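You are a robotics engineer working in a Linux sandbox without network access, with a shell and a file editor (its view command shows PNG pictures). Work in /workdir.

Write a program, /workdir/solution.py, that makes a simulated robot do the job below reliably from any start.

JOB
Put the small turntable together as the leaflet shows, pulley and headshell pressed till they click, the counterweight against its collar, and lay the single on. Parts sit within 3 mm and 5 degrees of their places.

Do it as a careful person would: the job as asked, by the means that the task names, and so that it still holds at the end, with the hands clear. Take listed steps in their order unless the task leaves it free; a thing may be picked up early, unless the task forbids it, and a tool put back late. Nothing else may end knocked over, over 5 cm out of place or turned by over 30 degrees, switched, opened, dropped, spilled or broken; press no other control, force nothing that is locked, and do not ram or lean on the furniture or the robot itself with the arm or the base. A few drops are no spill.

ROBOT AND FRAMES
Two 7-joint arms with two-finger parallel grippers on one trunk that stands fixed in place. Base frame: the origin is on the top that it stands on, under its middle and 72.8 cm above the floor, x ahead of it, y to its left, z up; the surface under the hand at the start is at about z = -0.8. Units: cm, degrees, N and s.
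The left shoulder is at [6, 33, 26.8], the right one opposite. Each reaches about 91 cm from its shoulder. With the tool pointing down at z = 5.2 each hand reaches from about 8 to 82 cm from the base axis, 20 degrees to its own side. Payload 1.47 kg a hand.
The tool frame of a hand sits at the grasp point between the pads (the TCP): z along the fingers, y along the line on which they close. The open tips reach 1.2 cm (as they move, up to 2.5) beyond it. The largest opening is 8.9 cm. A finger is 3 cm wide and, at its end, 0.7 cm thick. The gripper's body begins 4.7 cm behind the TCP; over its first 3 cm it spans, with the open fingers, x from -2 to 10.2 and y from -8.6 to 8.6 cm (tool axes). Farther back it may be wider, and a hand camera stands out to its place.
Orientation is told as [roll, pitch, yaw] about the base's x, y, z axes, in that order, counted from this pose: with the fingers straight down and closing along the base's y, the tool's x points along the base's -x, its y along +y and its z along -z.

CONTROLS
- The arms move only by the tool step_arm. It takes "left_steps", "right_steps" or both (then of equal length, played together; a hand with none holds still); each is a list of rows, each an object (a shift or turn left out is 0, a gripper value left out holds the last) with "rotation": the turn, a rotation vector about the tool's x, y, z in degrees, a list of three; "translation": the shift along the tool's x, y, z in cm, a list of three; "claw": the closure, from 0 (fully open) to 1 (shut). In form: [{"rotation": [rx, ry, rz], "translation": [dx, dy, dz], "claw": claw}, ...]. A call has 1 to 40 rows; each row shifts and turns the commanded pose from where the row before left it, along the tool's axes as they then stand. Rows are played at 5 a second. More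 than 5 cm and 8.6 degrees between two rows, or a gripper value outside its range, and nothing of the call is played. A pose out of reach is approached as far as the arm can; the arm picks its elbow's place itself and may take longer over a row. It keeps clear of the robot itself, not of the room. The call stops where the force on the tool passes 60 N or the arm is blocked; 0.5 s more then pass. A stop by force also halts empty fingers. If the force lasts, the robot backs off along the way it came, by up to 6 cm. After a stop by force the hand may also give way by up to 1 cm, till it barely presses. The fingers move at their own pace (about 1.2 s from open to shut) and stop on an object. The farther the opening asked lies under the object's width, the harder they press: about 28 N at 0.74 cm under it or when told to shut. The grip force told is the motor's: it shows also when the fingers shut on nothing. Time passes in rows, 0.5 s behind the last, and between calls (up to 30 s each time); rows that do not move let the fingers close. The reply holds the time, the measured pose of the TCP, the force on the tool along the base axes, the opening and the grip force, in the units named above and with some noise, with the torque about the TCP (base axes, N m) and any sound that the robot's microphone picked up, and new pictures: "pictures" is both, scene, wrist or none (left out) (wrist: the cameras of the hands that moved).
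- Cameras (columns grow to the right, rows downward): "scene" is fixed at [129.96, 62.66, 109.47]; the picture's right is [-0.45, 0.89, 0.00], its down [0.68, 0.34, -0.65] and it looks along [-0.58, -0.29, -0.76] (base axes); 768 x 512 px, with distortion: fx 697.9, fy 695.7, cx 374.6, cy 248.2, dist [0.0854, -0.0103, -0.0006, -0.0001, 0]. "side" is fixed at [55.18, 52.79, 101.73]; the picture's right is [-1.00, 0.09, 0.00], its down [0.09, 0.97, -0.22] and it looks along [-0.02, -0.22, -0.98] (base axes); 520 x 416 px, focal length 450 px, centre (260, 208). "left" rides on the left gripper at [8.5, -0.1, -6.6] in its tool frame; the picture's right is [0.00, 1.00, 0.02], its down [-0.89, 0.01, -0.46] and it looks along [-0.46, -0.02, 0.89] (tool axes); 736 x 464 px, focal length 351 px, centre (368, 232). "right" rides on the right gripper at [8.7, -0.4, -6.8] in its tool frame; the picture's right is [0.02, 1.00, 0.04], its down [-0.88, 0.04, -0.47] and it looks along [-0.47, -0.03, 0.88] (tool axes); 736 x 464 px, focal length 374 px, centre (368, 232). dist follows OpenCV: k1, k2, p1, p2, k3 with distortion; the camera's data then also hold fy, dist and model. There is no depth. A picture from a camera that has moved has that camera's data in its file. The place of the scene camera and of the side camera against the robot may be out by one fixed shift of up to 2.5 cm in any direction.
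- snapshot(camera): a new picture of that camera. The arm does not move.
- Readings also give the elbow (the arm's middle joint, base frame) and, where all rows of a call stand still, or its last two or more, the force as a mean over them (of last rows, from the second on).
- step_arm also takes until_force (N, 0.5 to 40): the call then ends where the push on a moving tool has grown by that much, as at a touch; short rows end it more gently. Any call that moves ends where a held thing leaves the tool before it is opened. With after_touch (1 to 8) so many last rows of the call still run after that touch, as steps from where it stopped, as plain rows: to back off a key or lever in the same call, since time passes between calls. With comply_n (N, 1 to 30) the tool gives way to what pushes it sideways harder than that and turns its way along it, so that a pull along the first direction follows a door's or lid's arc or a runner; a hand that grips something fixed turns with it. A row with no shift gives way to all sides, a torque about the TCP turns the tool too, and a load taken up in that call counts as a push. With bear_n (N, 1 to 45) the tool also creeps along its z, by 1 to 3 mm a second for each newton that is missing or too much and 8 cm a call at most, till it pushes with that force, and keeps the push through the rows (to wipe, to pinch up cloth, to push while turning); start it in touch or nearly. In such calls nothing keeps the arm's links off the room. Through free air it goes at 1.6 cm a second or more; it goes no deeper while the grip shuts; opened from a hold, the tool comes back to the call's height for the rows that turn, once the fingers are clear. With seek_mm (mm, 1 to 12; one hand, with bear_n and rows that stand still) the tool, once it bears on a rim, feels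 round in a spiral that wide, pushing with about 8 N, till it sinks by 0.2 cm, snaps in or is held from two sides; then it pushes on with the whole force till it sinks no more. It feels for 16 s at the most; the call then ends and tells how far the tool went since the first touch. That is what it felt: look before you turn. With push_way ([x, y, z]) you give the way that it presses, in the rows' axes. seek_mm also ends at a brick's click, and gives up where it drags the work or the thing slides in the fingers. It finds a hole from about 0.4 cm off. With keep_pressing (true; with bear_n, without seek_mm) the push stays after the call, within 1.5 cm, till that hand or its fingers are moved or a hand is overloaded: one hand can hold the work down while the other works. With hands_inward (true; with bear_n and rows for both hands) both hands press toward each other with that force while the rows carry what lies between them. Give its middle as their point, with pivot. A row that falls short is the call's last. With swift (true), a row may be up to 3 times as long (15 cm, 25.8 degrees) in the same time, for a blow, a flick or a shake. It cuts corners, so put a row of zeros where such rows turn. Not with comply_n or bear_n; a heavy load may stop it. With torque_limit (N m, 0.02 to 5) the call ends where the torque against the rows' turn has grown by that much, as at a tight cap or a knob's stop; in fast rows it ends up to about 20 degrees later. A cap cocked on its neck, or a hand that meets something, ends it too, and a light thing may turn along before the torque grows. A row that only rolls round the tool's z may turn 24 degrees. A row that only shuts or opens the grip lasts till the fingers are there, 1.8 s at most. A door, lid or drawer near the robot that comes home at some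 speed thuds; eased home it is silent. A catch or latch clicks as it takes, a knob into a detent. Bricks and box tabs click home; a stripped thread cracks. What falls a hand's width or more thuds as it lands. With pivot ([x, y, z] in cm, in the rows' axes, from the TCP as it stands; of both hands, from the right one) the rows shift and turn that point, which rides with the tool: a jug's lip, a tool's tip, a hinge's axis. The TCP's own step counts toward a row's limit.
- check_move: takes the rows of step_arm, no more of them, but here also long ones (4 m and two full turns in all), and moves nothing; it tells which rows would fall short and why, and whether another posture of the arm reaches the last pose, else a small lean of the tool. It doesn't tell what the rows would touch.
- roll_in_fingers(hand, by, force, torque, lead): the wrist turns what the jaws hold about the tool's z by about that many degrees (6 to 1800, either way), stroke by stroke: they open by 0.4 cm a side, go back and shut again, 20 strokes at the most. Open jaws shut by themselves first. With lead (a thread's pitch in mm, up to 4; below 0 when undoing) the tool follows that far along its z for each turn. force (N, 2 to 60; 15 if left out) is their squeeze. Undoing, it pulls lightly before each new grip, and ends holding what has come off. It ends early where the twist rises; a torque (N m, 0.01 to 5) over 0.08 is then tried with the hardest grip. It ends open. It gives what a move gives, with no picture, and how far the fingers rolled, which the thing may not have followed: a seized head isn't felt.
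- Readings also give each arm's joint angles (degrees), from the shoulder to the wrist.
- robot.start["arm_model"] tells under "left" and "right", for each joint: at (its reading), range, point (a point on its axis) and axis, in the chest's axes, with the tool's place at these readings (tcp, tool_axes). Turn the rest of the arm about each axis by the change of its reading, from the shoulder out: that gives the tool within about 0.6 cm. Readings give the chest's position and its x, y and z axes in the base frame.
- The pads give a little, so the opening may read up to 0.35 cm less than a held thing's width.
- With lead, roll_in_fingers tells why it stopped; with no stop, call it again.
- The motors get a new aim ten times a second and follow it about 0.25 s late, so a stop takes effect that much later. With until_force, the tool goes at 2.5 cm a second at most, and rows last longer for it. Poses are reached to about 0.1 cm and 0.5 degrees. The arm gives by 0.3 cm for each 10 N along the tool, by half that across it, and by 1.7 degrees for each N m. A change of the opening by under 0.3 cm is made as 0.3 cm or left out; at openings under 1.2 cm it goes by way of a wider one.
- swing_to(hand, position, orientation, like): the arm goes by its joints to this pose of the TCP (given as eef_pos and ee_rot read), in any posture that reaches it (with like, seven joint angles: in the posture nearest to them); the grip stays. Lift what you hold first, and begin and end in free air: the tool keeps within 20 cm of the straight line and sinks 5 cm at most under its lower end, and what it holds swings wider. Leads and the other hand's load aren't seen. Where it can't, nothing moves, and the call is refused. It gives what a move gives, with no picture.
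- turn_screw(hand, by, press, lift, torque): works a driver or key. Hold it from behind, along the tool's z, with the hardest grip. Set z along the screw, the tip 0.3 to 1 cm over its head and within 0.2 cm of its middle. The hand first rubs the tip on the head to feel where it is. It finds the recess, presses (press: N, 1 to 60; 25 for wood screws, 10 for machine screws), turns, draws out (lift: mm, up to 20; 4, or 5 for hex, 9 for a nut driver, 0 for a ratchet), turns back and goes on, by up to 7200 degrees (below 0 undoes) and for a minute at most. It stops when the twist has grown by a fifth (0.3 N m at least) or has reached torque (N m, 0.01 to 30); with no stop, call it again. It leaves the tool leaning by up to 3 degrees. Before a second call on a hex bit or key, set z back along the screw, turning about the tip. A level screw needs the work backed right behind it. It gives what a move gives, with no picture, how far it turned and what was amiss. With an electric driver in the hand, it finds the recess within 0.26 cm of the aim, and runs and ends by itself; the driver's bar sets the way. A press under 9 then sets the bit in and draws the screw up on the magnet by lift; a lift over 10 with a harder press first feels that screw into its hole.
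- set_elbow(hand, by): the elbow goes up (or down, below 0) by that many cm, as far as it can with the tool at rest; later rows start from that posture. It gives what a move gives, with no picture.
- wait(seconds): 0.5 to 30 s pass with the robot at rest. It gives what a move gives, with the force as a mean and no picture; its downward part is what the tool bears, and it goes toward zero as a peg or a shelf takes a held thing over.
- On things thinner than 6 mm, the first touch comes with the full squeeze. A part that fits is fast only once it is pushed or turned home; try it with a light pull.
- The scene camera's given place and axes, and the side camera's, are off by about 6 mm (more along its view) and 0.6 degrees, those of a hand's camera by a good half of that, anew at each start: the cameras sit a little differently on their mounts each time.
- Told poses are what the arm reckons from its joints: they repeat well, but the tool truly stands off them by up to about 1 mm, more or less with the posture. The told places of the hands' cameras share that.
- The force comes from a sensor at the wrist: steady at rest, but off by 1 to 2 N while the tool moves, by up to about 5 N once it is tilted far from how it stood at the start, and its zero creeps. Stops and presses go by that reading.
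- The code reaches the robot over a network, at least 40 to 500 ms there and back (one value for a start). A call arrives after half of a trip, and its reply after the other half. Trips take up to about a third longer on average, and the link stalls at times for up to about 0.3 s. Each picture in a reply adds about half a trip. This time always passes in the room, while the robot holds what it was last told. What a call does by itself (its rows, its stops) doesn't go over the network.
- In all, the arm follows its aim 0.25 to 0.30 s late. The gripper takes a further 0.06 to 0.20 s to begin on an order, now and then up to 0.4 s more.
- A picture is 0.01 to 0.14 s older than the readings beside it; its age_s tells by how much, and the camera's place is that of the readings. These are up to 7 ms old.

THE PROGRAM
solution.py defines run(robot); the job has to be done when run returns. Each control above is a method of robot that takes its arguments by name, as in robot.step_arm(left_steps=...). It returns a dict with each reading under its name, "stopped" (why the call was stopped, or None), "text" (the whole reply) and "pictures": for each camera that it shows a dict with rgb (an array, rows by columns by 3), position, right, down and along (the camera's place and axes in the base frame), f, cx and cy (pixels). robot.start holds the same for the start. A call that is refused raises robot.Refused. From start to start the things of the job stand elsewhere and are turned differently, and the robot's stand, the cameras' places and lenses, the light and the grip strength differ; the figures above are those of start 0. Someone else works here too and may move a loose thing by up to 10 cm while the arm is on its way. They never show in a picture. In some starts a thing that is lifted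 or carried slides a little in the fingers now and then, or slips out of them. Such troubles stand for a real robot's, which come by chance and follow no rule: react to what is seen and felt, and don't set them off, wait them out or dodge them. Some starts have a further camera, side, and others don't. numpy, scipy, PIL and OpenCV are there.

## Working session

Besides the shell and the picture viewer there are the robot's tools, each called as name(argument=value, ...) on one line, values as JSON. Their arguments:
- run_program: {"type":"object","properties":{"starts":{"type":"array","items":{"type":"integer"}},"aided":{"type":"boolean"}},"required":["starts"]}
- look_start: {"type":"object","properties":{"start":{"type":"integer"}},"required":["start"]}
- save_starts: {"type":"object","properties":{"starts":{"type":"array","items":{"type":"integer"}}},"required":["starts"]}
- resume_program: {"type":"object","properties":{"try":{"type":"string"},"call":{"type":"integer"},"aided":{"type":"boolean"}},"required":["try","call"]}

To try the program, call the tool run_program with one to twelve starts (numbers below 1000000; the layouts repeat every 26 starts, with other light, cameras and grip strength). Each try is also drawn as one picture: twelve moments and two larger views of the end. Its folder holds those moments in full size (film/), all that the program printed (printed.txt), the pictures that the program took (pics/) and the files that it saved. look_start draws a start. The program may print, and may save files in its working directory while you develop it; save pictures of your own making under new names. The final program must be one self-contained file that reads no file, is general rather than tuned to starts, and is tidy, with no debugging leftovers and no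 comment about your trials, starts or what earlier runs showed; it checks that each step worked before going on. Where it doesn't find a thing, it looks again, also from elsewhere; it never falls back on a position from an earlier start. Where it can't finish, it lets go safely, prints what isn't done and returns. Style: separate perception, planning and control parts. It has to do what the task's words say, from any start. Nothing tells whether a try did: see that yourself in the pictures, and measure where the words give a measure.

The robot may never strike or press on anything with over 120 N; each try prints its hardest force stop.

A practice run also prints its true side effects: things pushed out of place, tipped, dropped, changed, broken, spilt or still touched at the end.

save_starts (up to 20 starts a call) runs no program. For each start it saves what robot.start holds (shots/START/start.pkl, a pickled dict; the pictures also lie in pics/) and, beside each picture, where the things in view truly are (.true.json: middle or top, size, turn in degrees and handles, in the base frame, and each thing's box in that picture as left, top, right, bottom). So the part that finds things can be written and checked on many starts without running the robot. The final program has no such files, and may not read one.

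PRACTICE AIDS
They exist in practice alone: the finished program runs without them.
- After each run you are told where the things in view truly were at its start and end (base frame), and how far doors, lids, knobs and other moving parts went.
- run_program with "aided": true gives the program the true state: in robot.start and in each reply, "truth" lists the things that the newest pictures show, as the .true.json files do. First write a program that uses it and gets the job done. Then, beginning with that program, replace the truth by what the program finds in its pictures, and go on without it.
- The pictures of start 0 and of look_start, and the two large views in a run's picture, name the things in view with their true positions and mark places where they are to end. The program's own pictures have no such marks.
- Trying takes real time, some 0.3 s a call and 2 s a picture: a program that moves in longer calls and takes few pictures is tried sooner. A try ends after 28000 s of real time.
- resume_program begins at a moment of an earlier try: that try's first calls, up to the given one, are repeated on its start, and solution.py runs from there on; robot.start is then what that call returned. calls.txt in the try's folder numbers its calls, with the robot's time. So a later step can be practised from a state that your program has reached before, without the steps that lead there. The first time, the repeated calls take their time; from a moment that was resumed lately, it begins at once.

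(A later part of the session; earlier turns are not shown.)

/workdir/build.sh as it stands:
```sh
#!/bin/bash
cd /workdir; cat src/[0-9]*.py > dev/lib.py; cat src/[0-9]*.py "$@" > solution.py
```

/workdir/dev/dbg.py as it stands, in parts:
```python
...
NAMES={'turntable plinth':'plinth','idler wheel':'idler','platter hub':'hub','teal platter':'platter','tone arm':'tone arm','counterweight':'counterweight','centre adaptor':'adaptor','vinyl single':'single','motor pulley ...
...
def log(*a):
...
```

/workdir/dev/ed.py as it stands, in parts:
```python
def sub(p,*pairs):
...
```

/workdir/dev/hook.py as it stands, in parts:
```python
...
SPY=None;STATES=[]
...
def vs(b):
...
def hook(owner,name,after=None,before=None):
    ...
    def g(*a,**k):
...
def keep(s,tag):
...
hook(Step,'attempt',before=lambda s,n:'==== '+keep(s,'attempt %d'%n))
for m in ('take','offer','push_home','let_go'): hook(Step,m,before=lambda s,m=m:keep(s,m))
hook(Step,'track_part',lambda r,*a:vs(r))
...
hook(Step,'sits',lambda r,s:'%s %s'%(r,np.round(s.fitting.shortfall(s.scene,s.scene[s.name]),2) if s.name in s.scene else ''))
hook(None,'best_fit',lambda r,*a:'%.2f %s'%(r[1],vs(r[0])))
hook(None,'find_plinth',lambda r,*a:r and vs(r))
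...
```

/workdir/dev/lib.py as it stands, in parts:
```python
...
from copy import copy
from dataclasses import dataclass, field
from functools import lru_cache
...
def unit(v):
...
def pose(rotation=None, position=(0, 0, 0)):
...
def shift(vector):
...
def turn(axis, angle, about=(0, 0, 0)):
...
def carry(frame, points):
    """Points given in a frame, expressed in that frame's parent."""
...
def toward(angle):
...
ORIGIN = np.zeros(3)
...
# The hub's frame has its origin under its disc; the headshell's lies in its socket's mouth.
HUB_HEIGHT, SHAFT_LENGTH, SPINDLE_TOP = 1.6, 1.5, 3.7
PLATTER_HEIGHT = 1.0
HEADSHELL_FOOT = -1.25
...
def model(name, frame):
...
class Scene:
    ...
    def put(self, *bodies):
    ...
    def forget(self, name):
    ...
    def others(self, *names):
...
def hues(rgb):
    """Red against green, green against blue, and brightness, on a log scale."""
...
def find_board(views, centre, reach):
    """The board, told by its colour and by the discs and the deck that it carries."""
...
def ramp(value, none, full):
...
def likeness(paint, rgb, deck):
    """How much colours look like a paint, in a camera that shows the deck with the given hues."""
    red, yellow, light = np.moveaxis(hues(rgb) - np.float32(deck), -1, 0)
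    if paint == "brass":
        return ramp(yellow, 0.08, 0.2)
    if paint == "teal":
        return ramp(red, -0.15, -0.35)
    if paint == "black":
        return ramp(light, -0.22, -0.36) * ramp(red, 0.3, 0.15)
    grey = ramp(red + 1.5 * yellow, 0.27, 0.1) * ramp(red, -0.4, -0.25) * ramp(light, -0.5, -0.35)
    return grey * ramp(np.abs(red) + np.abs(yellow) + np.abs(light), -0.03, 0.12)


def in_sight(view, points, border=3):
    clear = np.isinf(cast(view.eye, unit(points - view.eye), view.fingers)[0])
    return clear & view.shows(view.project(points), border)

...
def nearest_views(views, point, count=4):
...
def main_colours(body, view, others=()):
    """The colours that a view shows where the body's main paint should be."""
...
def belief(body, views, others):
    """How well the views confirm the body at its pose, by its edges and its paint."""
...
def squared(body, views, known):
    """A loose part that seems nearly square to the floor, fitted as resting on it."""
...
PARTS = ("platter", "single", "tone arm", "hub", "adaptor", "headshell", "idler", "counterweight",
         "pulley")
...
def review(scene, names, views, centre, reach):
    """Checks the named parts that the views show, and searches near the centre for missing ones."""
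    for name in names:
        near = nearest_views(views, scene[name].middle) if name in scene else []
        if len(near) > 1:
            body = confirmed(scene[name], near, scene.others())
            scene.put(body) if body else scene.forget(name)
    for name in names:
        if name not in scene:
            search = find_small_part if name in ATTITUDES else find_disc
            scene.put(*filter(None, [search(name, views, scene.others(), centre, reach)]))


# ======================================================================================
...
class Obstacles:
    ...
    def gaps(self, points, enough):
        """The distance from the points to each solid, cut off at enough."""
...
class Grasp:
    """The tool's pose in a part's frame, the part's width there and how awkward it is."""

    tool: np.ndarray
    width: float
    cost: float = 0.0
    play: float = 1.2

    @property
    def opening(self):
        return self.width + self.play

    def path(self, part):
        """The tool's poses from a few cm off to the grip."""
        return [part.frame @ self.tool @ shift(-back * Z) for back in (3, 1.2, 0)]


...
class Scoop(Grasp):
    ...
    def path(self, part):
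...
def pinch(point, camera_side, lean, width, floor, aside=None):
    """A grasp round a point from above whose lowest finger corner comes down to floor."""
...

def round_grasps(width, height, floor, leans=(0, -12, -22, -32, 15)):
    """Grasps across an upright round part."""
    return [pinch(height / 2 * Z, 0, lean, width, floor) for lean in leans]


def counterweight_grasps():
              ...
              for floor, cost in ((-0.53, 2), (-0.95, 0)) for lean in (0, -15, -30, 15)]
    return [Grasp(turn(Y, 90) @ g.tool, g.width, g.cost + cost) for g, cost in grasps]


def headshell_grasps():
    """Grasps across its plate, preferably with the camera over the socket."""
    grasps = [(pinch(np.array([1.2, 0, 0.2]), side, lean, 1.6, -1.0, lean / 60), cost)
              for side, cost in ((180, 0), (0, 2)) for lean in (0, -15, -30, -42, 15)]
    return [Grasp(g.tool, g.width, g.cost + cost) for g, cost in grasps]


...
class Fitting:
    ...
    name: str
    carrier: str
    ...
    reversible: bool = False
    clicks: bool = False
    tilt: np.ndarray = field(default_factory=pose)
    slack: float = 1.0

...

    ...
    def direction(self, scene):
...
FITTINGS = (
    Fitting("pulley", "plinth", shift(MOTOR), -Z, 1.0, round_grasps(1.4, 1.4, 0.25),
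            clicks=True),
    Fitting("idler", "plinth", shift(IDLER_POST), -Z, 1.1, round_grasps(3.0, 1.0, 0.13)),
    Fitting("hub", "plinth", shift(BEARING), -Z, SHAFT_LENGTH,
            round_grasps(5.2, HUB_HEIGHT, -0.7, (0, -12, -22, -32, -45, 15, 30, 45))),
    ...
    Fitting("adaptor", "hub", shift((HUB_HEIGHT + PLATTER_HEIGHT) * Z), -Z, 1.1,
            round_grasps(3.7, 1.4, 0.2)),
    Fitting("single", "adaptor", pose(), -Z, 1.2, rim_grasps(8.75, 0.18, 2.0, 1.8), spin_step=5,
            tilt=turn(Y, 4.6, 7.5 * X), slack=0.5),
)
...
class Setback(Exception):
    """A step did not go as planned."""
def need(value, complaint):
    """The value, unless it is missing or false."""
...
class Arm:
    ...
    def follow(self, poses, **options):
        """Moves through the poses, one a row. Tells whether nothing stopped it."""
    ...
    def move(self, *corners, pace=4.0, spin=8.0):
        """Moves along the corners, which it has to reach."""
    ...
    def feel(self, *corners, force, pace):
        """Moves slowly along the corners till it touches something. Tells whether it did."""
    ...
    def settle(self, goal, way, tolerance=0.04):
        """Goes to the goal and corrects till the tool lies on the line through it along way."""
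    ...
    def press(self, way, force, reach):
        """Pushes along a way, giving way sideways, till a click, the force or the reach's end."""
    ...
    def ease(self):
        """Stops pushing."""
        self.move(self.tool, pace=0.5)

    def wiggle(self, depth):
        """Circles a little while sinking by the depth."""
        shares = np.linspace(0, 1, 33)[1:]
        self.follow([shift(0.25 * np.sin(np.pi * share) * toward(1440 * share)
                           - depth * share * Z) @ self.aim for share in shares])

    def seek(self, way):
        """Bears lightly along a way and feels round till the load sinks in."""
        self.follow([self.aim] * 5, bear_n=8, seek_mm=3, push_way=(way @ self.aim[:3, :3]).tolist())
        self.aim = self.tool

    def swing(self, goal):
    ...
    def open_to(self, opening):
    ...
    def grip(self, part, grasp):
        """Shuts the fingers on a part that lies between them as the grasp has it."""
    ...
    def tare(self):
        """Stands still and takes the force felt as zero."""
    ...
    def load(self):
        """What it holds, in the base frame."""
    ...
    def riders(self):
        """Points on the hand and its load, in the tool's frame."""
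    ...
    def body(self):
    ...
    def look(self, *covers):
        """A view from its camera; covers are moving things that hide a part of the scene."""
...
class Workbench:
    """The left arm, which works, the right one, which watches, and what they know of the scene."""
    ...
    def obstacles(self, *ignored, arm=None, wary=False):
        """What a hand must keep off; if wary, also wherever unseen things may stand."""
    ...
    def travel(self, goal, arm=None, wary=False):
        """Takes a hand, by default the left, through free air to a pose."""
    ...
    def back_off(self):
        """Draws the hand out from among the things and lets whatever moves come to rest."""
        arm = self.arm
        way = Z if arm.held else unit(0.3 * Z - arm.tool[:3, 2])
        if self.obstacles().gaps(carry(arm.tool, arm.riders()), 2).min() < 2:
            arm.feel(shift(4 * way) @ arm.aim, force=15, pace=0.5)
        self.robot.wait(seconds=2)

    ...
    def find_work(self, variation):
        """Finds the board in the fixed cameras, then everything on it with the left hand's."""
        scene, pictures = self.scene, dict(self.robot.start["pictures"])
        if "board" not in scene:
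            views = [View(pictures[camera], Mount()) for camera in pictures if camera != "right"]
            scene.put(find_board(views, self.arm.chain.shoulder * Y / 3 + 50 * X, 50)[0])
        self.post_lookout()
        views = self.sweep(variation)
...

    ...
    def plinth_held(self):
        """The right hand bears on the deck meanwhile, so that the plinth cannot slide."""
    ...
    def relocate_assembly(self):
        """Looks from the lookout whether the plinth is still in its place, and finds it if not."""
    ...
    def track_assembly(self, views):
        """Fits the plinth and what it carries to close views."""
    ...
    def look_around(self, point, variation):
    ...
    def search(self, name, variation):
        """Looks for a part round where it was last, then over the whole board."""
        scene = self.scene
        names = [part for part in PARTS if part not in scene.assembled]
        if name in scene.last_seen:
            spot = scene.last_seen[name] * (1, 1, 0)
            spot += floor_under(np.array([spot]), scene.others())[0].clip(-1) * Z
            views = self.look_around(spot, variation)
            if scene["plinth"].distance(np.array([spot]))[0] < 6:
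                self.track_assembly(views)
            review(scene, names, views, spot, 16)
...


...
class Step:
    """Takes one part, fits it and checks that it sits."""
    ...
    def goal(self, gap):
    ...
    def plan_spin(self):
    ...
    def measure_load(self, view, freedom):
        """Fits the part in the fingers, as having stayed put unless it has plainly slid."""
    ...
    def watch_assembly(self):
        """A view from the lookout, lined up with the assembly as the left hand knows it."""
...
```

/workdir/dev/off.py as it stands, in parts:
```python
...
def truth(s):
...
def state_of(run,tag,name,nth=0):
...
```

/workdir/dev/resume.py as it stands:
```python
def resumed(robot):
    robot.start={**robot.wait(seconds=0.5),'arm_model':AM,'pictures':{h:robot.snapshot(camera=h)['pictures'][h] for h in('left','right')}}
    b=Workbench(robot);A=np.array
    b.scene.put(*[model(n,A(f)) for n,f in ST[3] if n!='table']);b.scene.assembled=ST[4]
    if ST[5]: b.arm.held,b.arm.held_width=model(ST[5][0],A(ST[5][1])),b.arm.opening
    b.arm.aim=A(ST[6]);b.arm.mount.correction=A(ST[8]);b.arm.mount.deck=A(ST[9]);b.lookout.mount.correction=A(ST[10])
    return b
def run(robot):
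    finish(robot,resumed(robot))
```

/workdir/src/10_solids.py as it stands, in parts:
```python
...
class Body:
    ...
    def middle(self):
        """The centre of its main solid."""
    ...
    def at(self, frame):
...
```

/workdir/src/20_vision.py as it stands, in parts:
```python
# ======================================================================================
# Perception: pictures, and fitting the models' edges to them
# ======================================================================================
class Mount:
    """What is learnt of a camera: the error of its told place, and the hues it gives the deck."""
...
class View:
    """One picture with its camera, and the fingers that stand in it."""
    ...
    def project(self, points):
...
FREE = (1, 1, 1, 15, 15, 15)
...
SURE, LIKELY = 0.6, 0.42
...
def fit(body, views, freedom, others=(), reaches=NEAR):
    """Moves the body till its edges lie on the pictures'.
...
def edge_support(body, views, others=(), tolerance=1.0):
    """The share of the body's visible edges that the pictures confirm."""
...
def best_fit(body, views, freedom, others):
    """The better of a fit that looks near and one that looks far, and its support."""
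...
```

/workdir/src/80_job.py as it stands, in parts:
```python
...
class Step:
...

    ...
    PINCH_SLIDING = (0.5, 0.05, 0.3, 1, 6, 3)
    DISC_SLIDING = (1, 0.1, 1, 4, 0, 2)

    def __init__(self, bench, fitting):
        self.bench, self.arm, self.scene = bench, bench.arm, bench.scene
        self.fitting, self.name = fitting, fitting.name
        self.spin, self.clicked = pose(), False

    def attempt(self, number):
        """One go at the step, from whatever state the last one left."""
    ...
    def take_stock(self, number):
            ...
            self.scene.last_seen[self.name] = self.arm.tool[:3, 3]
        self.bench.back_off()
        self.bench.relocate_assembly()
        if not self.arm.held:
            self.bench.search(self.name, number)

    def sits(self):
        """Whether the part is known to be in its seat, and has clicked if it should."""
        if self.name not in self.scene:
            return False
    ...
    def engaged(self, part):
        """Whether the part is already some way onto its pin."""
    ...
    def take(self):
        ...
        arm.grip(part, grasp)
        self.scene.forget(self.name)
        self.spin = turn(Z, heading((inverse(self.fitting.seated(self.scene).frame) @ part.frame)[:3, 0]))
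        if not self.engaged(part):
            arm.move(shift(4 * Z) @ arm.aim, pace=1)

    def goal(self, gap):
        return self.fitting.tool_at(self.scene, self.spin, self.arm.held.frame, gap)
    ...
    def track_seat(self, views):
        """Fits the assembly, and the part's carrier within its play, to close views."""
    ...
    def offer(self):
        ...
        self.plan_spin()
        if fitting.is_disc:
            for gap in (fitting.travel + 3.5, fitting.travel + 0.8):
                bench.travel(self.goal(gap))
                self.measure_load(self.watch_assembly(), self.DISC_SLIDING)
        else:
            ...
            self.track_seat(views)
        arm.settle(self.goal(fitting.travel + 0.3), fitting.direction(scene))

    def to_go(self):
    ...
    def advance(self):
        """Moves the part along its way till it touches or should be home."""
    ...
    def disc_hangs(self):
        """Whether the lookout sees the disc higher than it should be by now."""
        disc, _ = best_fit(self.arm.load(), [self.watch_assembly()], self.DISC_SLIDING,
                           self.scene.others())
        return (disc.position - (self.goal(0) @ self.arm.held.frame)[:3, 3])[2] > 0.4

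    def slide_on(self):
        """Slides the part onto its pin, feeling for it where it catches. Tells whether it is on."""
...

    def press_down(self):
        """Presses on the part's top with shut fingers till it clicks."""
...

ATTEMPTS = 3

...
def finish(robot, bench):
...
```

```bash
cd /workdir && grep RES runs/014_start4/log.txt | cut -c1-200; grep measure_load runs/014_start4/log.txt | cut -c14-170
```

```text
RES spiral 0 [ 0.3 -0.1  1.3] stop [ 0.3 -0.1  0.8] [0.16 1.77 1.26] end [ 0.3 -0.5  0.8] plinth [0. 0. 0.] F [-0.94  1.47  5.36]
RES spiral 1 [ 0.3 -0.2  1.2] ran [ 0.5 -0.3  0.8] [-0.55 -1.07  2.8 ] end [ 0.7 -0.5  0.8] plinth [0. 0. 0.] F [0.05 0.13 2.9 ]
RES spiral 2 [0.1 0.  1.1] stop [ 0.1 -0.1  0.7] [-1.01  1.31  3.85] end [ 0.1 -0.1  0.9] plinth [0. 0. 0.] F [-2.21  2.01  5.15]
RES spiral 3 [-0.1 -0.1  1.1] stop [-0.1 -0.3  0.8] [-1.45  1.11  3.16] end [-0.1 -0.3  0.9] plinth [0.1 0.  0. ] F [-3.15  1.71  5.36]
RES spiral 4 [ 0.  -0.1  1.1] stop [ 0.  -0.2  0.8] [-2.25  1.55  3.02] end [-0.1 -0.2  0.9] plinth [0. 0. 0.] F [-2.95  2.05  5.42]
RES spiral 5 [-0.1 -0.3  1.1] ran [ 0.2 -0.6  0.8] [-1.91 -1.46  3.33] end [ 0.5 -0.6  0.8] plinth [0. 0. 0.] F [-0.61  0.14  2.83]
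RES spiral 6 [ 0.1 -0.5  1. ] ran [ 0.2 -0.5  0.8] [-1.46 -0.39  4.2 ] end [ 0.4 -0.6  0.8] plinth [0. 0. 0.] F [-2.06  1.21  5.9 ]
RES spiral 7 [ 0.2 -0.4  1. ] ran [ 0.5 -0.6  0.8] [-0.88  0.08  3.52] end [ 0.6 -0.5  0.8] plinth [0. 0. 0.] F [-1.48  1.28  6.02]
RES zigzag 0 [ 0.4 -0.2  1. ] ran [ 0.1 -0.1  0.7] [-0.46  0.22  2.14] end [0.1 0.  0.7] plinth [0. 0. 0.] F [-1.06  0.62  5.04]
RES zigzag 1 [0.1 0.  1. ] ran [0.  0.1 0.4] [ 0.8  -1.62  0.18] end [0.  0.1 0.3] plinth [0. 0. 0.] F [ 3.   -3.12  1.98]
RES zigzag 2 [-0.1  0.3  1.2] stop [0.  0.1 0.6] [ 1.71 -0.66  0.03] end [0.  0.  0.2] plinth [0. 0. 0.] F [ 2.11 -1.16  1.73]
RES zigzag 3 [-0.2 -0.1  1.3] stop [-0.1  0.1  0.7] [ 1.24 -0.37 -0.13] end [-0.1  0.   0.2] plinth [0. 0. 0.] F [ 2.04 -1.17  1.37]
RES zigzag 4 [-0.1 -0.2  1.3] stop [-0.1  0.   0.7] [ 2.42 -0.11  0.18] end [0.  0.  0.2] plinth [0. 0. 0.] F [ 3.02 -0.41  1.48]
RES zigzag 5 [-0.2 -0.3  1.1] stop [-0.2 -0.2  1. ] [ 2.88 -1.09  1.82] end [-0.2 -0.1  0.9] plinth [0. 0. 0.] F [ 2.88 -0.59  3.32]
RES zigzag 6 [-0.2 -0.4  1.1] ran [-0.1 -0.3  1. ] [ 1.74 -0.97  2.76] end [-0.1 -0.3  0.9] plinth [0. 0. 0.] F [ 3.24 -0.97  3.66]
RES zigzag 7 [-0.1 -0.3  1.1] ran [-0.1  0.   0.6] [ 2.07 -0.36  0.73] end [-0.1  0.1  0.3] plinth [0. 0. 0.] F [ 5.47 -1.56  2.23]
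 single [60.08 18.78 11.57] tilt 5.5 yaw -45.5 ERR [-0.02  0.08 -0.13] (tilt 6 yaw 28.0) | held [ 0.3  -0.13  9.42] [-0.01  1.    0.  ] 
 single [60.33 18.47 11.4 ] tilt 4.8 yaw -45.5 ERR [ 0.03  0.07 -0.1 ] (tilt 5 yaw 28.0) | held [ 0.35 -0.12  9.39] [-0.01  1.   -0.  ] 
 single [60.8  18.34 11.84] tilt 4.5 yaw -46.1 ERR [-0.    0.04 -0.06] (tilt 5 yaw 28.0) | held [ 0.33 -0.11  9.39] [-0.01  1.   -0.01] 
 single [60.2  18.6  11.28] tilt 5.7 yaw -45.5 ERR [ 0.    0.1  -0.12] (tilt 6 yaw 28.0) | held [ 0.37 -0.15  9.4 ] [-0.01  1.   -0.  ] 
 single [60.24 18.48 11.31] tilt 5.7 yaw -45.6 ERR [ 0.04  0.08 -0.09] (tilt 6 yaw 28.0) | held [ 0.35 -0.18  9.39] [-0.01  1.    0.  ] 
 single [60.35 18.61 11.39] tilt 5.4 yaw -45.3 ERR [ 0.05  0.11 -0.11] (tilt 6 yaw 28.0) | held [ 0.35 -0.16  9.37] [-0.01  1.   -0.  ] 
 single [60.56 18.4  11.71] tilt 5.8 yaw -45.3 ERR [-0.04  0.1  -0.19] (tilt 6 yaw 28.0) | held [ 0.32 -0.15  9.38] [-0.01  1.   -0.  ] 
 single [60.41 18.4  11.2 ] tilt 6.1 yaw -44.9 ERR [ 0.01  0.1  -0.1 ] (tilt 6 yaw 29.0) | held [ 0.38 -0.15  9.37] [-0.01  1.   -0.  ] 
 single [60.58 18.33 11.26] tilt 5.6 yaw -44.9 ERR [-0.02  0.13 -0.14] (tilt 6 yaw 29.0) | held [ 0.34 -0.13  9.36] [-0.01  1.   -0.  ] 
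 single [59.96 19.07 11.12] tilt 6.3 yaw -44.7 ERR [ 0.06  0.17 -0.18] (tilt 6 yaw 29.0) | held [ 0.37 -0.18  9.39] [-0.01  1.    0.  ] 
 single [59.63 19.43 11.11] tilt 6.7 yaw -44.6 ERR [ 0.03  0.13 -0.29] (tilt 6 yaw 29.0) | held [ 0.3  -0.21  9.44] [-0.02  1.    0.01] 
 single [59.69 19.11 11.36] tilt 5.4 yaw -44.8 ERR [-0.01  0.11 -0.14] (tilt 5 yaw 29.0) | held [ 0.35 -0.19  9.42] [-0.01  1.    0.  ] 
 single [59.7  19.1  11.43] tilt 5.1 yaw -44.9 ERR [ 0.    0.1  -0.17] (tilt 5 yaw 29.0) | held [ 0.33 -0.18  9.44] [-0.01  1.    0.  ] 
 single [59.49 19.05 11.43] tilt 4.6 yaw -45.3 ERR [-0.01  0.15 -0.17] (tilt 5 yaw 28.0) | held [ 0.35 -0.17  9.42] [-0.01  1.    0.  ] 
 single [59.43 18.87 11.36] tilt 5.1 yaw -45.8 ERR [ 0.03  0.17 -0.14] (tilt 5 yaw 28.0) | held [ 0.44 -0.14  9.47] [-0.01  1.    0.  ] 
 single [59.41 18.9  11.22] tilt 5.6 yaw -46.4 ERR [ 0.01  0.1  -0.18] (tilt 6 yaw 28.0) | held [ 0.48 -0.14  9.46] [-0.01  1.   -0.  ] 
```

```bash
cd /workdir && cat > dev/e6.py <<'E'
def run(robot):
    b=resumed(robot);arm=b.arm;F=FITTINGS[8];s=Step(b,F);s.plan_spin();S=b.scene
    T=lambda n:np.array([v for k,v in SPY.truth.items() if NAMES.get(k)==n][0]['centre'])
    arm.move(s.goal(5),shift((18,0,0))@s.goal(5),pace=2)
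    S.put(best_fit(S['adaptor'],[s.watch_assembly()],(.1,.1,0,0,0,0),S.others())[0])
    arm.move(s.goal(5),s.goal(2.2),pace=2)
    arm.held=arm.held.at(shift((0,-arm.held.middle[1],0))@arm.held.frame)
    def zigzag(extra,sink,amp):
        f=unit(arm.aim[:3,2]*(1,1,0));sd=np.cross(Z,f);c=arm.load().middle
        st=shift(0.35*f)@turn(sd,extra,c)@arm.aim
        arm.move(st,shift(-sink*Z)@st,pace=.3);c=arm.aim
        ok=arm.follow([shift(-0.8*u*f+amp*np.sin(u*10*np.pi)*sd)@c for u in np.linspace(0,1,41)[1:]],until_force=4)
        return ok
    for par in ((0,.55,.45),(3,.6,.4)):
        for k in range(8):
            s.measure_load(s.watch_assembly(),(1,0,1,4,0,2))
            off=0.2*toward(45*k)
            arm.settle(shift(off)@s.goal(1.2),Z);arm.tare()
            d0=T('single')-T('adaptor')-off;p0=T('plinth')
            ok=zigzag(*par);d1=T('single')-T('adaptor');f1=arm.force-arm.unloaded
            arm.move(arm.tool);arm.feel(shift(-.6*Z)@arm.aim,force=4,pace=.1);d2=T('single')-T('adaptor')
            log('RES',par,k,d0,'ran' if ok else 'stop',d1,f1,'end',d2,'plinth',T('plinth')-p0,'F',arm.force-arm.unloaded)
            arm.move(shift(1.8*Z)@arm.aim,pace=.3);arm.move(s.goal(2),pace=1)
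E
./build.sh dev/dbg.py dev/state.py dev/resume.py dev/e6.py dev/hook.py
```

```text
(no output)
```

resume_program(try="013_start4", call=329, aided=true)

```text
start 4: the program ran to its end; ended at 940 s after 184 calls; force stops 0; side effects: deck single is still touched; picture: runs/015_start4/film.png
truly, at the start (base frame, cm): turntable plinth middle [56.7, 17.8, 5.4], turned -169.0 degrees; idler wheel middle [74.4, 38.0, 1.0], turned 31.0 degrees; platter hub middle [81.9, 37.3, 3.1], turned 143.0 degrees; teal platter middle [34.4, 15.8, 3.2], turned 117.0 degrees; tone arm middle [21.9, 19.3, 4.6], turned -173.0 degrees; counterweight middle [45.9, 32.3, 1.7], turned -173.0 degrees; centre adaptor middle [67.9, 35.2, 1.2], turned -29.0 degrees; vinyl single middle [84.0, 21.4, 3.1], turned 29.0 degrees; motor pulley middle [61.0, 37.3, 1.2], turned -143.0 degrees; headshell middle [37.5, 32.7, 1.6], turned 55.0 degrees; leaflet middle [62.3, -9.2, 12.9], turned -167.0 degrees; red work board middle [58.0, 22.4, 2.9], turned -173.0 degrees
truly, at the end (base frame, cm): turntable plinth middle [56.5, 18.3, 5.4], turned -170.0 degrees; idler wheel middle [62.9, 21.8, 6.9], turned 107.0 degrees; teal platter middle [60.0, 18.9, 8.3], turned 114.0 degrees; tone arm middle [47.5, 14.5, 8.8], turned -171.0 degrees; counterweight middle [48.6, 8.1, 9.7], turned -171.0 degrees; centre adaptor middle [59.9, 18.9, 9.5], turned -128.0 degrees; vinyl single middle [60.0, 18.9, 11.7], turned 28.0 degrees; motor pulley middle [64.5, 23.4, 6.8], turned 164.0 degrees; headshell middle [45.3, 23.6, 9.6], turned -171.0 degrees; red work board middle [58.0, 22.7, 2.9], turned -174.0 degrees; leaflet middle [62.3, -9.2, 12.9], turned -167.0 degrees
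```

```bash
cd /workdir && grep "RES\|fit.*adaptor" runs/015_start4/log.txt | cut -c1-200; grep measure_load runs/015_start4/log.txt | cut -c42-95 | head -5
```

```text
best_fit: 0.80 adaptor [60.04 18.83  9.48] tilt 0.4 yaw -170.3 ERR [ 0.04  0.03 -0.02] (tilt 0 yaw -87.0) 
RES (0, 0.55, 0.45) 0 [0.  0.  1.2] ran [0.  0.  0.7] [-0.04 -0.59  0.01] end [0.  0.1 0.2] plinth [0. 0. 0.] F [ 0.56 -1.09  0.91]
RES (0, 0.55, 0.45) 1 [ 0.06 -0.04  1.3 ] ran [0.1 0.1 0.7] [ 0.17 -1.98  0.13] end [-0.1  0.   0.3] plinth [0. 0. 0.] F [ 0.67 -1.18  0.63]
RES (0, 0.55, 0.45) 2 [ 0.2 -0.3  1.2] ran [0.  0.1 0.8] [ 0.78 -2.46 -0.02] end [0.  0.1 0.4] plinth [0. 0. 0.] F [ 0.08 -0.36  0.28]
RES (0, 0.55, 0.45) 3 [ 0.04 -0.04  1.3 ] stop [-0.1  0.1  0.8] [ 2.04 -2.16 -0.09] end [-0.1  0.   0.6] plinth [0.  0.1 0. ] F [ 2.94 -3.06  1.81]
RES (0, 0.55, 0.45) 4 [-0.  -0.   1.2] stop [0.  0.  0.7] [ 2.34 -1.21 -0.28] end [0.  0.  0.5] plinth [0. 0. 0.] F [ 2.34 -1.21  1.22]
RES (0, 0.55, 0.45) 5 [0.04 0.04 1.2 ] stop [-0.1 -0.1  0.7] [ 1.69  0.09 -0.15] end [-0.1 -0.1  0.4] plinth [0. 0. 0.] F [ 3.19 -0.11  1.25]
RES (0, 0.55, 0.45) 6 [ 0.1 -0.1  1.2] ran [-0.1  0.   0.7] [ 0.2   0.09 -0.31] end [0.  0.  0.2] plinth [0. 0. 0.] F [ 0.5  -0.11 -0.11]
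RES (0, 0.55, 0.45) 7 [ 0.36 -0.06  1.2 ] ran [0.1 0.1 0.7] [-0.07 -0.39  0.  ] end [0.  0.  0.1] plinth [0. 0. 0.] F [ 0.23 -0.59  0.2 ]
RES (3, 0.6, 0.4) 0 [ 0.1 -0.1  1.2] ran [0.  0.  0.8] [-0.07 -0.04 -0.24] end [0.  0.1 0.9] plinth [0. 0. 0.] F [-0.17 -1.14  2.46]
RES (3, 0.6, 0.4) 1 [ 0.06 -0.14  1.2 ] ran [0.1 0.1 0.8] [-0.06 -1.25  0.16] end [0.  0.1 0.6] plinth [0. 0. 0.] F [ 0.34 -0.45  0.56]
RES (3, 0.6, 0.4) 2 [0.1 0.  1.2] stop [0.  0.  0.8] [ 0.86 -1.09 -0.04] end [0.  0.  0.6] plinth [0. 0. 0.] F [ 1.26 -1.99  1.36]
RES (3, 0.6, 0.4) 3 [ 0.04 -0.04  1.1 ] stop [-0.1  0.1  0.7] [ 1.29 -2.56  0.11] end [0.  0.1 0.5] plinth [0. 0. 0.] F [ 1.59 -2.96  2.01]
RES (3, 0.6, 0.4) 4 [ 0.1 -0.   1.2] stop [-0.1  0.1  0.7] [ 1.75 -1.18 -0.37] end [-0.1  0.1  0.5] plinth [0. 0. 0.] F [ 2.15 -1.88  1.63]
RES (3, 0.6, 0.4) 5 [0.04 0.04 1.3 ] ran [0.  0.  0.8] [ 1.3  -1.25  0.55] end [-0.1  0.   0.5] plinth [0. 0. 0.] F [ 1.9  -1.45  1.35]
RES (3, 0.6, 0.4) 6 [0.1 0.  1.3] ran [0.  0.  0.7] [ 0.23 -0.13  0.23] end [-0.1  0.   0.5] plinth [0. 0. 0.] F [ 0.93 -0.53  0.93]
RES (3, 0.6, 0.4) 7 [ 0.06 -0.06  1.3 ] ran [0.  0.  0.9] [-0.26 -0.33 -0.06] end [0.  0.1 0.9] plinth [0. 0. 0.] F [ 0.54 -0.53  2.04]
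tilt 5.6 yaw -45.6 ERR [-0.07  0.04  0.02] (tilt 6 yaw
tilt 4.8 yaw -45.3 ERR [-0.05 -0.02 -0.01] (tilt 5 yaw
tilt 5.0 yaw -45.7 ERR [-0.07 -0.01 -0.04] (tilt 5 yaw
tilt 5.1 yaw -45.3 ERR [-0.05  0.01 -0.03] (tilt 5 yaw
tilt 4.9 yaw -45.3 ERR [-0.04  0.04 -0.06] (tilt 5 yaw
```

```bash
cd /workdir && python3 - <<'E'
import sys;sys.path.insert(0,'dev')
from off import *
import re
a=state_of('013_start0','attempt 1','platter')
idx=[int(m[2]) for l in open('runs/013_start0/log.txt') for m in [re.match(r'  #(\d+) snap left v(\d+)',l)] if m and 120<int(m[1])<129]
V=[a.V[i] for i in idx]
for v in V: v.mount.deck=a.deck
h=a.S['headshell'];near=nearest_views(V,h.middle);print(len(near))
b=best_fit(h,near,FREE,a.S.others())[0];q=squared(b,near,a.S.others())
for x in (h,b,q): print(edge_support(x,near,a.S.others()),belief(x,near,a.S.others()))
ims=[]
for v in near:
    c=main_colours(h,v);print(len(c),np.median(c,0),np.median(hues(c)-a.deck,0))
    c=v.project(h.middle).astype(int);ims.append(cv2.resize(np.pad(v.rgb,((60,60),(60,60),(0,0)))[c[1]:c[1]+120,c[0]:c[0]+120],None,fx=3,fy=3))
cv2.imwrite('/tmp/m.png',np.hstack(ims)[...,::-1])
for s in (0,3,5,7,9,12):
    st,B=load(s);print(s,find_board([View(p,Mount()) for c,p in st['pictures'].items() if c!='right'],np.array([50,11,0.]),50)[1])
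E
```

```text
2
0.6365638964013726 0.17289620406270603
0.6980066784677426 0.18460216676507196
0.6783201204652635 0.19368042117569767
27 [105.32 100.4   97.71] [ 0.02 -0.07 -0.23]
27 [158.66 156.18 153.82] [-0.01 -0.07 -0.04]
0 0.6349376
3 0.7300593
5 0.73389864
7 0.72537154
9 0.72661877
12 0.725052
```

View /tmp/m.png

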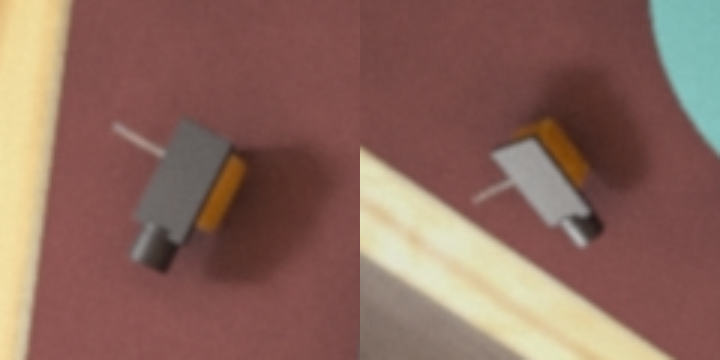

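```bash
cd /workdir && python3 - <<'E'
exec(open('dev/ed.py').read())
sub('32','''    if paint == "black":
        return ramp(light, -0.22, -0.36) * ramp(red, 0.3, 0.15)
    grey = ramp(red + 1.5 * yellow, 0.27, 0.1) * ramp(red, -0.4, -0.25) * ramp(light, -0.5, -0.35)
    return grey * ramp(np.abs(red) + np.abs(yellow) + np.abs(light), -0.03, 0.12)
''','''    grey = ramp(red + 1.5 * yellow, 0.27, 0.1) * ramp(red, -0.4, -0.25) * ramp(light, -0.5, -0.35)
    grey *= ramp(np.abs(red) + np.abs(yellow) + np.abs(light), -0.03, 0.12)
    if paint == "black":
        glare = 0.3 * grey
        return np.maximum(ramp(light, -0.22, -0.36) * ramp(red, 0.3, 0.15), glare)
    return grey
''')
sub('34','''    """Checks the named parts that the views show, and searches near the centre for missing ones."""
    for name in names:
''','''    """Checks the named parts that the views show, and searches near the centre for missing ones.

    The first is forgotten if it is not found; the others then still count as being in the way.
    """
    before = [scene[name] for name in names[1:] if name in scene]
    for name in names:
''','''            scene.put(*filter(None, [search(name, views, scene.others(), centre, reach)]))
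''','''            scene.put(*filter(None, [search(name, views, scene.others(), centre, reach)]))
    scene.put(*(body for body in before if body.name not in scene))
''')
sub('45','''    play: float = 1.2

''','''    play: float = 1.2

    def dearer(self, cost, **changes):
        return replace(self, cost=self.cost + cost, **changes)

''','''def round_grasps(width, height, floor, leans=(0, -12, -22, -32, 15)):
    """Grasps across an upright round part."""
    return [pinch(height / 2 * Z, 0, lean, width, floor) for lean in leans]
''','''def with_narrow(grasps):
    """The grasps, and the same with the fingers barely open, for tight places."""
    return [*grasps, *(grasp.dearer(2.5, play=0.6) for grasp in grasps)]


def round_grasps(width, middle, floor, leans=(0, -12, -22, -32, 15)):
    """Grasps across a round part at a height, also with the part near either edge of the pads."""
    return with_narrow([*(pinch(middle * Z, 0, lean, width, floor) for lean in leans),
                        *(pinch(middle * Z, 0, 0, width, floor, aside).dearer(3)
                          for aside in (-0.8, 0.8))])


def hub_grasps():
    """Grasps across its disc or, failing that, its spindle."""
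    leans = (0, -12, -22, -32, -45, 15, 30, 45)
    return [*round_grasps(5.2, HUB_HEIGHT / 2, -0.7, leans),
            *(pinch(3.0 * Z, 0, lean, 0.7, HUB_HEIGHT + 0.25).dearer(5) for lean in leans)]
''','''    return [Grasp(turn(Y, 90) @ g.tool, g.width, g.cost + cost) for g, cost in grasps]
''','''    return with_narrow([grasp.dearer(cost, tool=turn(Y, 90) @ grasp.tool) for grasp, cost in grasps])
''','''    grasps = [(pinch(np.array([1.2, 0, 0.2]), side, lean, 1.6, -1.0, lean / 60), cost)
              for side, cost in ((180, 0), (0, 2)) for lean in (0, -15, -30, -42, 15)]
    return [Grasp(g.tool, g.width, g.cost + cost) for g, cost in grasps]
''','''    return with_narrow([pinch(1.2 * X + 0.2 * Z, side, lean, 1.6, -1.0, lean / 60).dearer(cost)
                        for side, cost in ((180, 0), (0, 2)) for lean in (0, -15, -30, -42, 15)])
''','round_grasps(1.4, 1.4, 0.25)','round_grasps(1.4, 0.7, 0.25)','round_grasps(3.0, 1.0, 0.13)','round_grasps(3.0, 0.5, 0.13)',
'''SHAFT_LENGTH,
            round_grasps(5.2, HUB_HEIGHT, -0.7, (0, -12, -22, -32, -45, 15, 30, 45))),''','SHAFT_LENGTH, hub_grasps()),',
'round_grasps(3.7, 1.4, 0.2)','round_grasps(3.7, 0.7, 0.2)','slack=0.5)','slack=0.5, snug=True)','''    clicks: bool = False
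''','''    clicks: bool = False
    snug: bool = False
''')
sub('00','import dataclass, field','import dataclass, field, replace')
sub('60','''        self.move(self.tool, pace=0.5)

    def wiggle(self, depth):
        """Circles a little while sinking by the depth."""
        shares = np.linspace(0, 1, 33)[1:]
        self.follow([shift(0.25 * np.sin(np.pi * share) * toward(1440 * share)
                           - depth * share * Z) @ self.aim for share in shares])
''','''        self.move(self.tool, pace=0.5)
        self.move(shift(np.clip(0.05 * (self.force - self.unloaded), -0.2, 0.2)) @ self.aim)

    def comb(self, depth):
        """Sets a disc down a little past its pin and draws it back in a zigzag till it catches."""
        ahead = unit(self.aim[:3, 2] * (1, 1, 0))
        start = shift(0.35 * ahead - depth * Z) @ self.aim
        self.move(shift(depth * Z) @ start, start, pace=0.3)
        self.follow([shift(0.45 * np.sin(10 * np.pi * share) * np.cross(Z, ahead)
                           - 0.8 * share * ahead) @ start for share in np.linspace(0, 1, 41)[1:]],
                    until_force=4)
        self.ease()
''')
sub('70','''        way = Z if arm.held else unit(0.3 * Z - arm.tool[:3, 2])
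        if self.obstacles().gaps(carry(arm.tool, arm.riders()), 2).min() < 2:
            arm.feel(shift(4 * way) @ arm.aim, force=15, pace=0.5)
''','''        if not arm.held and self.obstacles().gaps(carry(arm.tool, arm.riders()), 2).min() < 2:
            arm.feel(shift(4 * unit(0.3 * Z - arm.tool[:3, 2])) @ arm.aim, force=15, pace=0.5)
''','Draws the hand out','Draws the empty hand out',
'''        scene, pictures = self.scene, dict(self.robot.start["pictures"])
        if "board" not in scene:
            views = [View(pictures[camera], Mount()) for camera in pictures if camera != "right"]
            scene.put(find_board(views, self.arm.chain.shoulder * Y / 3 + 50 * X, 50)[0])
''','''        scene = self.scene
        if variation % 2 == 0 or "board" not in scene:
            views = [View(self.robot.snapshot(camera=camera)["pictures"][camera], Mount())
                     for camera in self.robot.start["pictures"] if camera != "right"]
            board, score = find_board(views, self.arm.chain.shoulder * Y / 3 + 50 * X, 50)
            need(score > 0.25, "the board is not to be seen")
            scene.put(board)
''','''        names = [part for part in PARTS if part not in scene.assembled]
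''','''        names = [name, *(part for part in PARTS if part not in (name, *scene.assembled))]
''')
sub('80','''        self.spin, self.clicked = pose(), False
''','''        self.spin, self.clicked = pose(), False
        self.taken_at, self.goes_in_grip = None, 0
''','''        self.bench.back_off()
        self.bench.relocate_assembly()
        if not self.arm.held:
            self.bench.search(self.name, number)
''','''        self.bench.back_off()
        self.bench.relocate_assembly()
        self.goes_in_grip += 1
        if self.arm.held and self.goes_in_grip > 1:
            self.put_back()
        if not self.arm.held:
            self.bench.search(self.name, number)
''','''        self.scene.forget(self.name)
        self.spin =''','''        self.scene.forget(self.name)
        self.taken_at, self.goes_in_grip = arm.aim, 0
        self.spin =''','''    def goal(self, gap):''','''    def put_back(self):
        """Lets go of the part: on its pin if it is on, else where it was taken from."""
        arm = self.arm
        if not self.engaged(arm.load()):
            self.bench.travel(shift(3 * Z) @ self.taken_at)
            arm.feel(self.taken_at, force=4, pace=0.2)
        self.scene.put(model(self.name, arm.load().frame))
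        self.release()

    def release(self):
        arm = self.arm
        arm.open_to(arm.opening + self.fitting.slack)
        arm.move(arm.aim @ shift(-4 * Z), pace=1)

    def goal(self, gap):''',
'DISC_SLIDING = (1, 0.1, 1, 4, 0, 2)','DISC_SLIDING = (1, 0, 1, 4, 0, 2)',
'''        if fitting.is_disc:
            for gap''','''        if fitting.is_disc:
            scene.put(fit(scene[fitting.carrier], [self.watch_assembly()], (0.1, 0.1, 0, 0, 0, 0),
                          scene.others()))
            for gap''',
'''        disc, _ = best_fit(self.arm.load(), [self.watch_assembly()], self.DISC_SLIDING,
''','''        disc, _ = wide_fit(self.arm.load(), [self.watch_assembly()], self.DISC_SLIDING,
''')
s=open('src/80_job.py').read()
i,j=s.index('    def slide_on'),s.index('    def press_down')
s=s[:i]+'''    def lower_disc(self):
        """Lowers a disc over its pin, combing for it where need be. Tells whether it is on."""
        for trial in range(4):
            if trial or self.fitting.snug:
                self.arm.comb(0.85)
            self.advance()
            if not self.disc_hangs():
                return True
            self.arm.move(self.goal(self.fitting.travel + 0.8), pace=0.4)
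            self.measure_load(self.watch_assembly(), self.DISC_SLIDING)
            self.line_up()
        return False

    def lower_part(self):
        """Lowers a small part, feeling for its seat where it catches. Tells whether it is on."""
        self.advance()
        for _ in range(2):
            if self.to_go() > 0.45:
                self.arm.seek(-Z)
                self.advance()
        return self.engaged(self.arm.load())

    def thread_part(self):
        """Slides a part onto the loose tone arm, trying again beside where it butts."""
        side = np.cross(self.fitting.direction(self.scene), Z)
        for across, up in ((0, 0), (0, -1), (1, 0.5), (-1, 0.5), (0, 1.5), (-1.5, -1), (1.5, -1)):
            self.line_up(0.11 * (across * side + up * Z))
            self.advance()
            if self.engaged(self.arm.load()):
                return True
        return False

    def push_home(self):
        """Puts the part into its seat. What goes on sideways is pressed home in the grip."""
        arm, fitting, way = self.arm, self.fitting, self.fitting.direction(self.scene)
        arm.tare()
        clicks = arm.clicks
        slide_on = (self.lower_disc if fitting.is_disc else
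                    self.lower_part if fitting.goes_down else self.thread_part)
        if self.engaged(arm.load()):
            self.advance()
        elif not slide_on():
            arm.move(self.goal(fitting.travel + 1), pace=0.5)
            raise Setback("it did not go on")
        if not fitting.goes_down and arm.clicks == clicks:
            arm.press(way, 4, self.to_go() + 0.3)
            if arm.clicks == clicks and (fitting.clicks or self.to_go() > 0.2):
                with self.bench.plinth_held():
                    arm.press(way, 25, max(self.to_go(), 0) + 0.6)
        arm.ease()
        self.clicked |= arm.clicks > clicks

    def let_go(self):
        """Opens, draws back and looks where the part is."""
        self.scene.put(self.fitting.seated(self.scene))
        self.release()
        self.examine([self.watch_assembly() if self.fitting.is_disc else self.arm.look()])

    def examine(self, views):
        """Fits the part, which should be in its seat, to the views."""
        if not self.fitting.goes_down:
            self.track_seat(views)
        seated = self.fitting.seated(self.scene)
        part, support = wide_fit(seated, views, (0.25, 0.25, 0.25, 1, 1, 2), self.scene.others())
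        self.scene.put(part)
        need(support > LIKELY, "it is not to be seen in its seat")

'''+s[j:]
s=s.replace('''        arm.settle(self.goal(fitting.travel + 0.3), fitting.direction(scene))
''','''        self.line_up()

    def line_up(self, offset=ORIGIN):
        self.arm.settle(shift(offset) @ self.goal(self.fitting.travel + 0.3),
                        self.fitting.direction(self.scene))
''')
s=s[:s.index('ATTEMPTS = 3')]+'''class Job:
    """Fits the parts in the leaflet's order and goes over the whole at the end."""

    ATTEMPTS, ROUNDS = 4, 2
    IN_VIEW_AT_THE_END = ("tone arm", "counterweight", "headshell", "single")

    def __init__(self, bench):
        self.bench, self.scene = bench, bench.scene
        self.steps = [Step(bench, fitting) for fitting in FITTINGS]

    def persist(self, task, attempt, attempts=ATTEMPTS):
        """Repeats an attempt till it succeeds. Tells whether it did."""
        for number in range(attempts):
            try:
                attempt(number)
                return True
            except (Setback, self.bench.robot.Refused) as setback:
                print(f"{task}: {setback}")
        return False

    def open_steps(self):
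        return [step for step in self.steps if step.name not in self.scene.assembled]

    def inspect(self, variation):
        """Looks at the finished turntable from three sides and reopens steps that came undone."""
        views = self.bench.look_around(carry(self.scene["plinth"].frame, (3, 0, 8)), variation)
        self.bench.track_assembly(views)
        for step in self.steps:
            if step.name in self.IN_VIEW_AT_THE_END and not step.still_sits(views):
                print(f"{step.name}: it has come out of its seat")
                self.scene.assembled.remove(step.name)

    def assemble(self):
        for _ in range(self.ROUNDS):
            for step in self.open_steps():
                if not self.persist(step.name, step.attempt):
                    self.persist("letting go", step.give_up, 3)
                    return
            self.persist("the last look", self.inspect, 3)
            if not self.open_steps():
                return


def run(robot):
    job = Job(Workbench(robot))
    if job.persist("finding the work", job.bench.find_work):
        job.assemble()
    missing = [step.name for step in job.open_steps()]
    print(f"Not fitted: {', '.join(missing)}." if missing else "The turntable is put together.")
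'''
s=s.replace('''    def sits(self):''','''    def give_up(self, _):
        if self.arm.held:
            self.put_back()
        self.bench.back_off()

    def still_sits(self, views):
        """Whether a later look at the fitted part finds nothing amiss."""
        part, support = wide_fit(self.scene[self.name], views, self.SETTLING, self.scene.others())
        self.scene.put(part)
        return support > 0.3 and self.sits()

    def sits(self):''').replace("(0.25, 0.25, 0.25, 1, 1, 2), self","self.SETTLING, self").replace('''
    def __init__(self, bench, fitting):''','''    # How far it may lie off its seat once it is let go.
    SETTLING = (0.25, 0.25, 0.25, 1, 1, 2)

    def __init__(self, bench, fitting):''')
open('src/80_job.py','w').write(s)
sub('dev/resume.py','finish(robot,resumed(robot))','j=Job(resumed(robot))\n    for s in j.steps: s.clicked=s.name in j.scene.assembled\n    j.assemble()')
sub('dev/hook.py',"hook(None,'best_fit',lambda r,*a:'%.2f %s'%(r[1],vs(r[0])))","""_bf,_wf=best_fit,wide_fit
hook(None,'best_fit',lambda r,*a:'%.2f %s'%(r[1],vs(r[0])))
def wide_fit(*a):
    global best_fit
    h,best_fit=best_fit,_bf
    try: return _wf(*a)
    finally: best_fit=h
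hook(None,'wide_fit',lambda r,*a:'%.2f %s'%(r[1],vs(r[0])))
hook(Job,'inspect',before=lambda j,v:'==== '+keep(j.steps[-1],'inspect'))
import builtins
def print(*a,**k):
    builtins.print(*a,**k)
    if not k: log('!!',*a)""","('take','offer','push_home','let_go')","('take','offer','push_home','let_go','put_back','press_down')")
E
./build.sh dev/dbg.py dev/hook.py; cat dev/p1.py; export OMP_NUM_THREADS=1 OPENBLAS_NUM_THREADS=1; (python3 dev/p1.py 0 > /tmp/a0 & python3 dev/p1.py 1 > /tmp/a1; wait); cat /tmp/a0 /tmp/a1 | cut -c1-330
```

```text
exec(open('/workdir/dev/off.py').read())
for s in list(range(13))[int(sys.argv[1])::2]:
    d,B=load(s);S=Scene();S.put(*B.values());L=Chain(d,'left');R=Chain(d,'right');o=[];t=time.time()
    for f in FITTINGS:
        obs=Obstacles([*S.others(f.name),model('leaflet',S['board'].frame)])
        p=plan_picking(L,obs,S,f)
        if p is None: o.append(f.name[:3]+' NONE');g=f.grasps[0]
        else: g=p[1];o.append('%s g%d %.1f'%(f.name[:3],f.grasps.index(g),grasp_cost(L,obs,*p)))
        sp,c=plan_placing(L,obs,S,f,inverse(g.tool),g.width);o[-1]+='/%.1f'%c
        if not f.goes_down:
            T=f.tool_at(S,sp,inverse(g.tool),0);t1=time.time();LL=L.links(L.posture(T))
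            ob=Obstacles([*S.others(f.name),model('leaflet',S['board'].frame),Body('h',hand_solids(2.),T)])
            G=plan_steadying(R,ob,S['plinth'],LL)
            if G is None: o[-1]+=' [no hold]'
            else: q=R.posture(G);o[-1]+=' [%s l%.0f %.0f %.0f %.0fs]'%(carry(inverse(S['plinth'].frame)@G,2.4*Z)[:2].round(),angle_between(G[:3,2],-Z),ob.gaps(R.links(q),20).min(),cdist(R.links(q),LL).min(),time.time()-t1)
        S.put(f.seated(S));S.assembled.append(f.name)
    print(s,'%.0fs'%(time.time()-t),' | '.join(o),flush=True)
0 44s pul g1 3.4/0.7 | idl g0 3.5/0.1 | hub g2 0.0/0.4 | pla g0 1.4/2.4 | ton g2 1.1/0.8 | cou g0 3.4/0.2 [[-11.  -7.] l0 12 24 9s] | hea g0 4.6/0.3 [[-11.  -7.] l15 9 19 16s] | ada g4 0.4/1.2 | sin g0 3.4/3.6
2 70s pul g0 2.9/1.2 | idl g0 3.5/0.1 | hub g1 0.0/0.2 | pla g2 1.5/2.6 | ton g2 2.0/1.2 | cou g0 3.4/1.3 [no hold] | hea g4 2.6/0.1 [[2. 8.] l15 8 17 25s] | ada g4 0.5/1.2 | sin g0 0.0/3.6
4 63s pul g1 2.0/0.6 | idl g0 3.5/0.1 | hub g1 0.3/0.1 | pla g0 1.3/2.4 | ton g1 1.3/0.7 | cou g0 3.4/0.5 [no hold] | hea g0 3.6/0.1 [[2. 8.] l15 9 21 20s] | ada g0 2.3/1.1 | sin g0 0.1/3.6
6 46s pul g0 2.8/1.1 | idl g0 3.1/0.0 | hub g5 1.6/0.1 | pla g0 1.0/2.4 | ton g1 1.2/0.7 | cou g0 3.1/0.4 [[2. 8.] l30 7 15 19s] | hea g4 2.7/0.1 [[-9.  8.] l0 10 19 8s] | ada g0 2.0/1.1 | sin g0 0.0/3.6
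8 56s pul g0 1.5/1.2 | idl g0 3.6/0.1 | hub g1 0.1/0.1 | pla g0 0.5/2.4 | ton g1 0.8/0.8 | cou g3 0.7/0.5 [[-9.  8.] l15 8 14 20s] | hea g0 3.3/0.1 [[2. 8.] l15 9 20 17s] | ada g0 2.0/1.1 | sin g0 0.2/3.6
10 52s pul g0 3.0/1.2 | idl g0 3.5/0.1 | hub g2 0.2/0.3 | pla g0 1.3/2.4 | ton g1 1.3/0.8 | cou g0 3.5/0.5 [no hold] | hea g1 3.7/0.2 [[2. 8.] l15 10 24 10s] | ada g0 2.3/1.1 | sin g0 0.5/3.6
12 53s pul g0 3.0/1.1 | idl g0 3.5/0.0 | hub g2 0.0/0.5 | pla g0 1.3/2.4 | ton g2 2.3/0.9 | cou g3 3.1/0.3 [no hold] | hea g1 3.7/0.4 [[4. 7.] l15 8 22 13s] | ada g0 2.3/1.1 | sin g0 0.0/3.6
1 52s pul g0 2.9/1.2 | idl g4 3.6/0.1 | hub g1 0.0/0.1 | pla g2 1.5/3.1 | ton g1 2.1/0.8 | cou g0 3.4/0.5 [no hold] | hea g0 3.6/0.1 [[2. 8.] l15 10 21 9s] | ada g0 2.3/1.1 | sin g0 0.2/3.6
3 50s pul g0 2.5/1.1 | idl g0 2.0/0.0 | hub g1 0.0/0.1 | pla g0 0.6/2.4 | ton g1 0.9/0.6 | cou g0 3.3/0.4 [[2. 8.] l30 7 15 18s] | hea g1 4.1/0.3 [[-9.  8.] l0 10 26 11s] | ada g0 2.0/1.1 | sin g0 0.0/3.6
5 55s pul g0 2.9/1.1 | idl g0 3.5/0.0 | hub g2 0.0/0.3 | pla g0 1.3/2.4 | ton g1 0.8/0.6 | cou g0 3.3/0.4 [[-9.  8.] l15 6 15 18s] | hea g9 2.6/0.2 [[2. 8.] l0 11 20 12s] | ada g0 2.3/1.1 | sin g0 0.0/3.6
7 49s pul g0 4.3/1.1 | idl g4 0.9/0.1 | hub g0 0.1/0.0 | pla g0 1.3/2.4 | ton g2 1.1/1.0 | cou g0 3.4/0.4 [no hold] | hea g0 3.8/0.2 [[2. 8.] l15 9 20 14s] | ada g3 5.9/1.7 | sin g0 0.0/3.6
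9 43s pul g2 3.8/0.9 | idl g4 1.2/0.1 | hub g2 0.1/0.3 | pla g0 1.3/2.4 | ton g2 1.4/1.0 | cou g0 3.4/0.4 [[2. 8.] l30 7 14 17s] | hea g4 2.6/0.1 [[-9.  8.] l0 9 19 10s] | ada g4 0.5/1.2 | sin g0 0.0/3.6
11 44s pul g0 2.6/1.2 | idl g0 1.8/0.1 | hub g2 0.6/0.3 | pla g0 0.6/2.4 | ton g1 1.7/0.7 | cou g0 3.4/0.4 [[-11.   7.] l15 8 14 17s] | hea g4 2.6/0.1 [[-9.  8.] l0 10 19 8s] | ada g0 2.0/1.1 | sin g0 0.4/3.6
```

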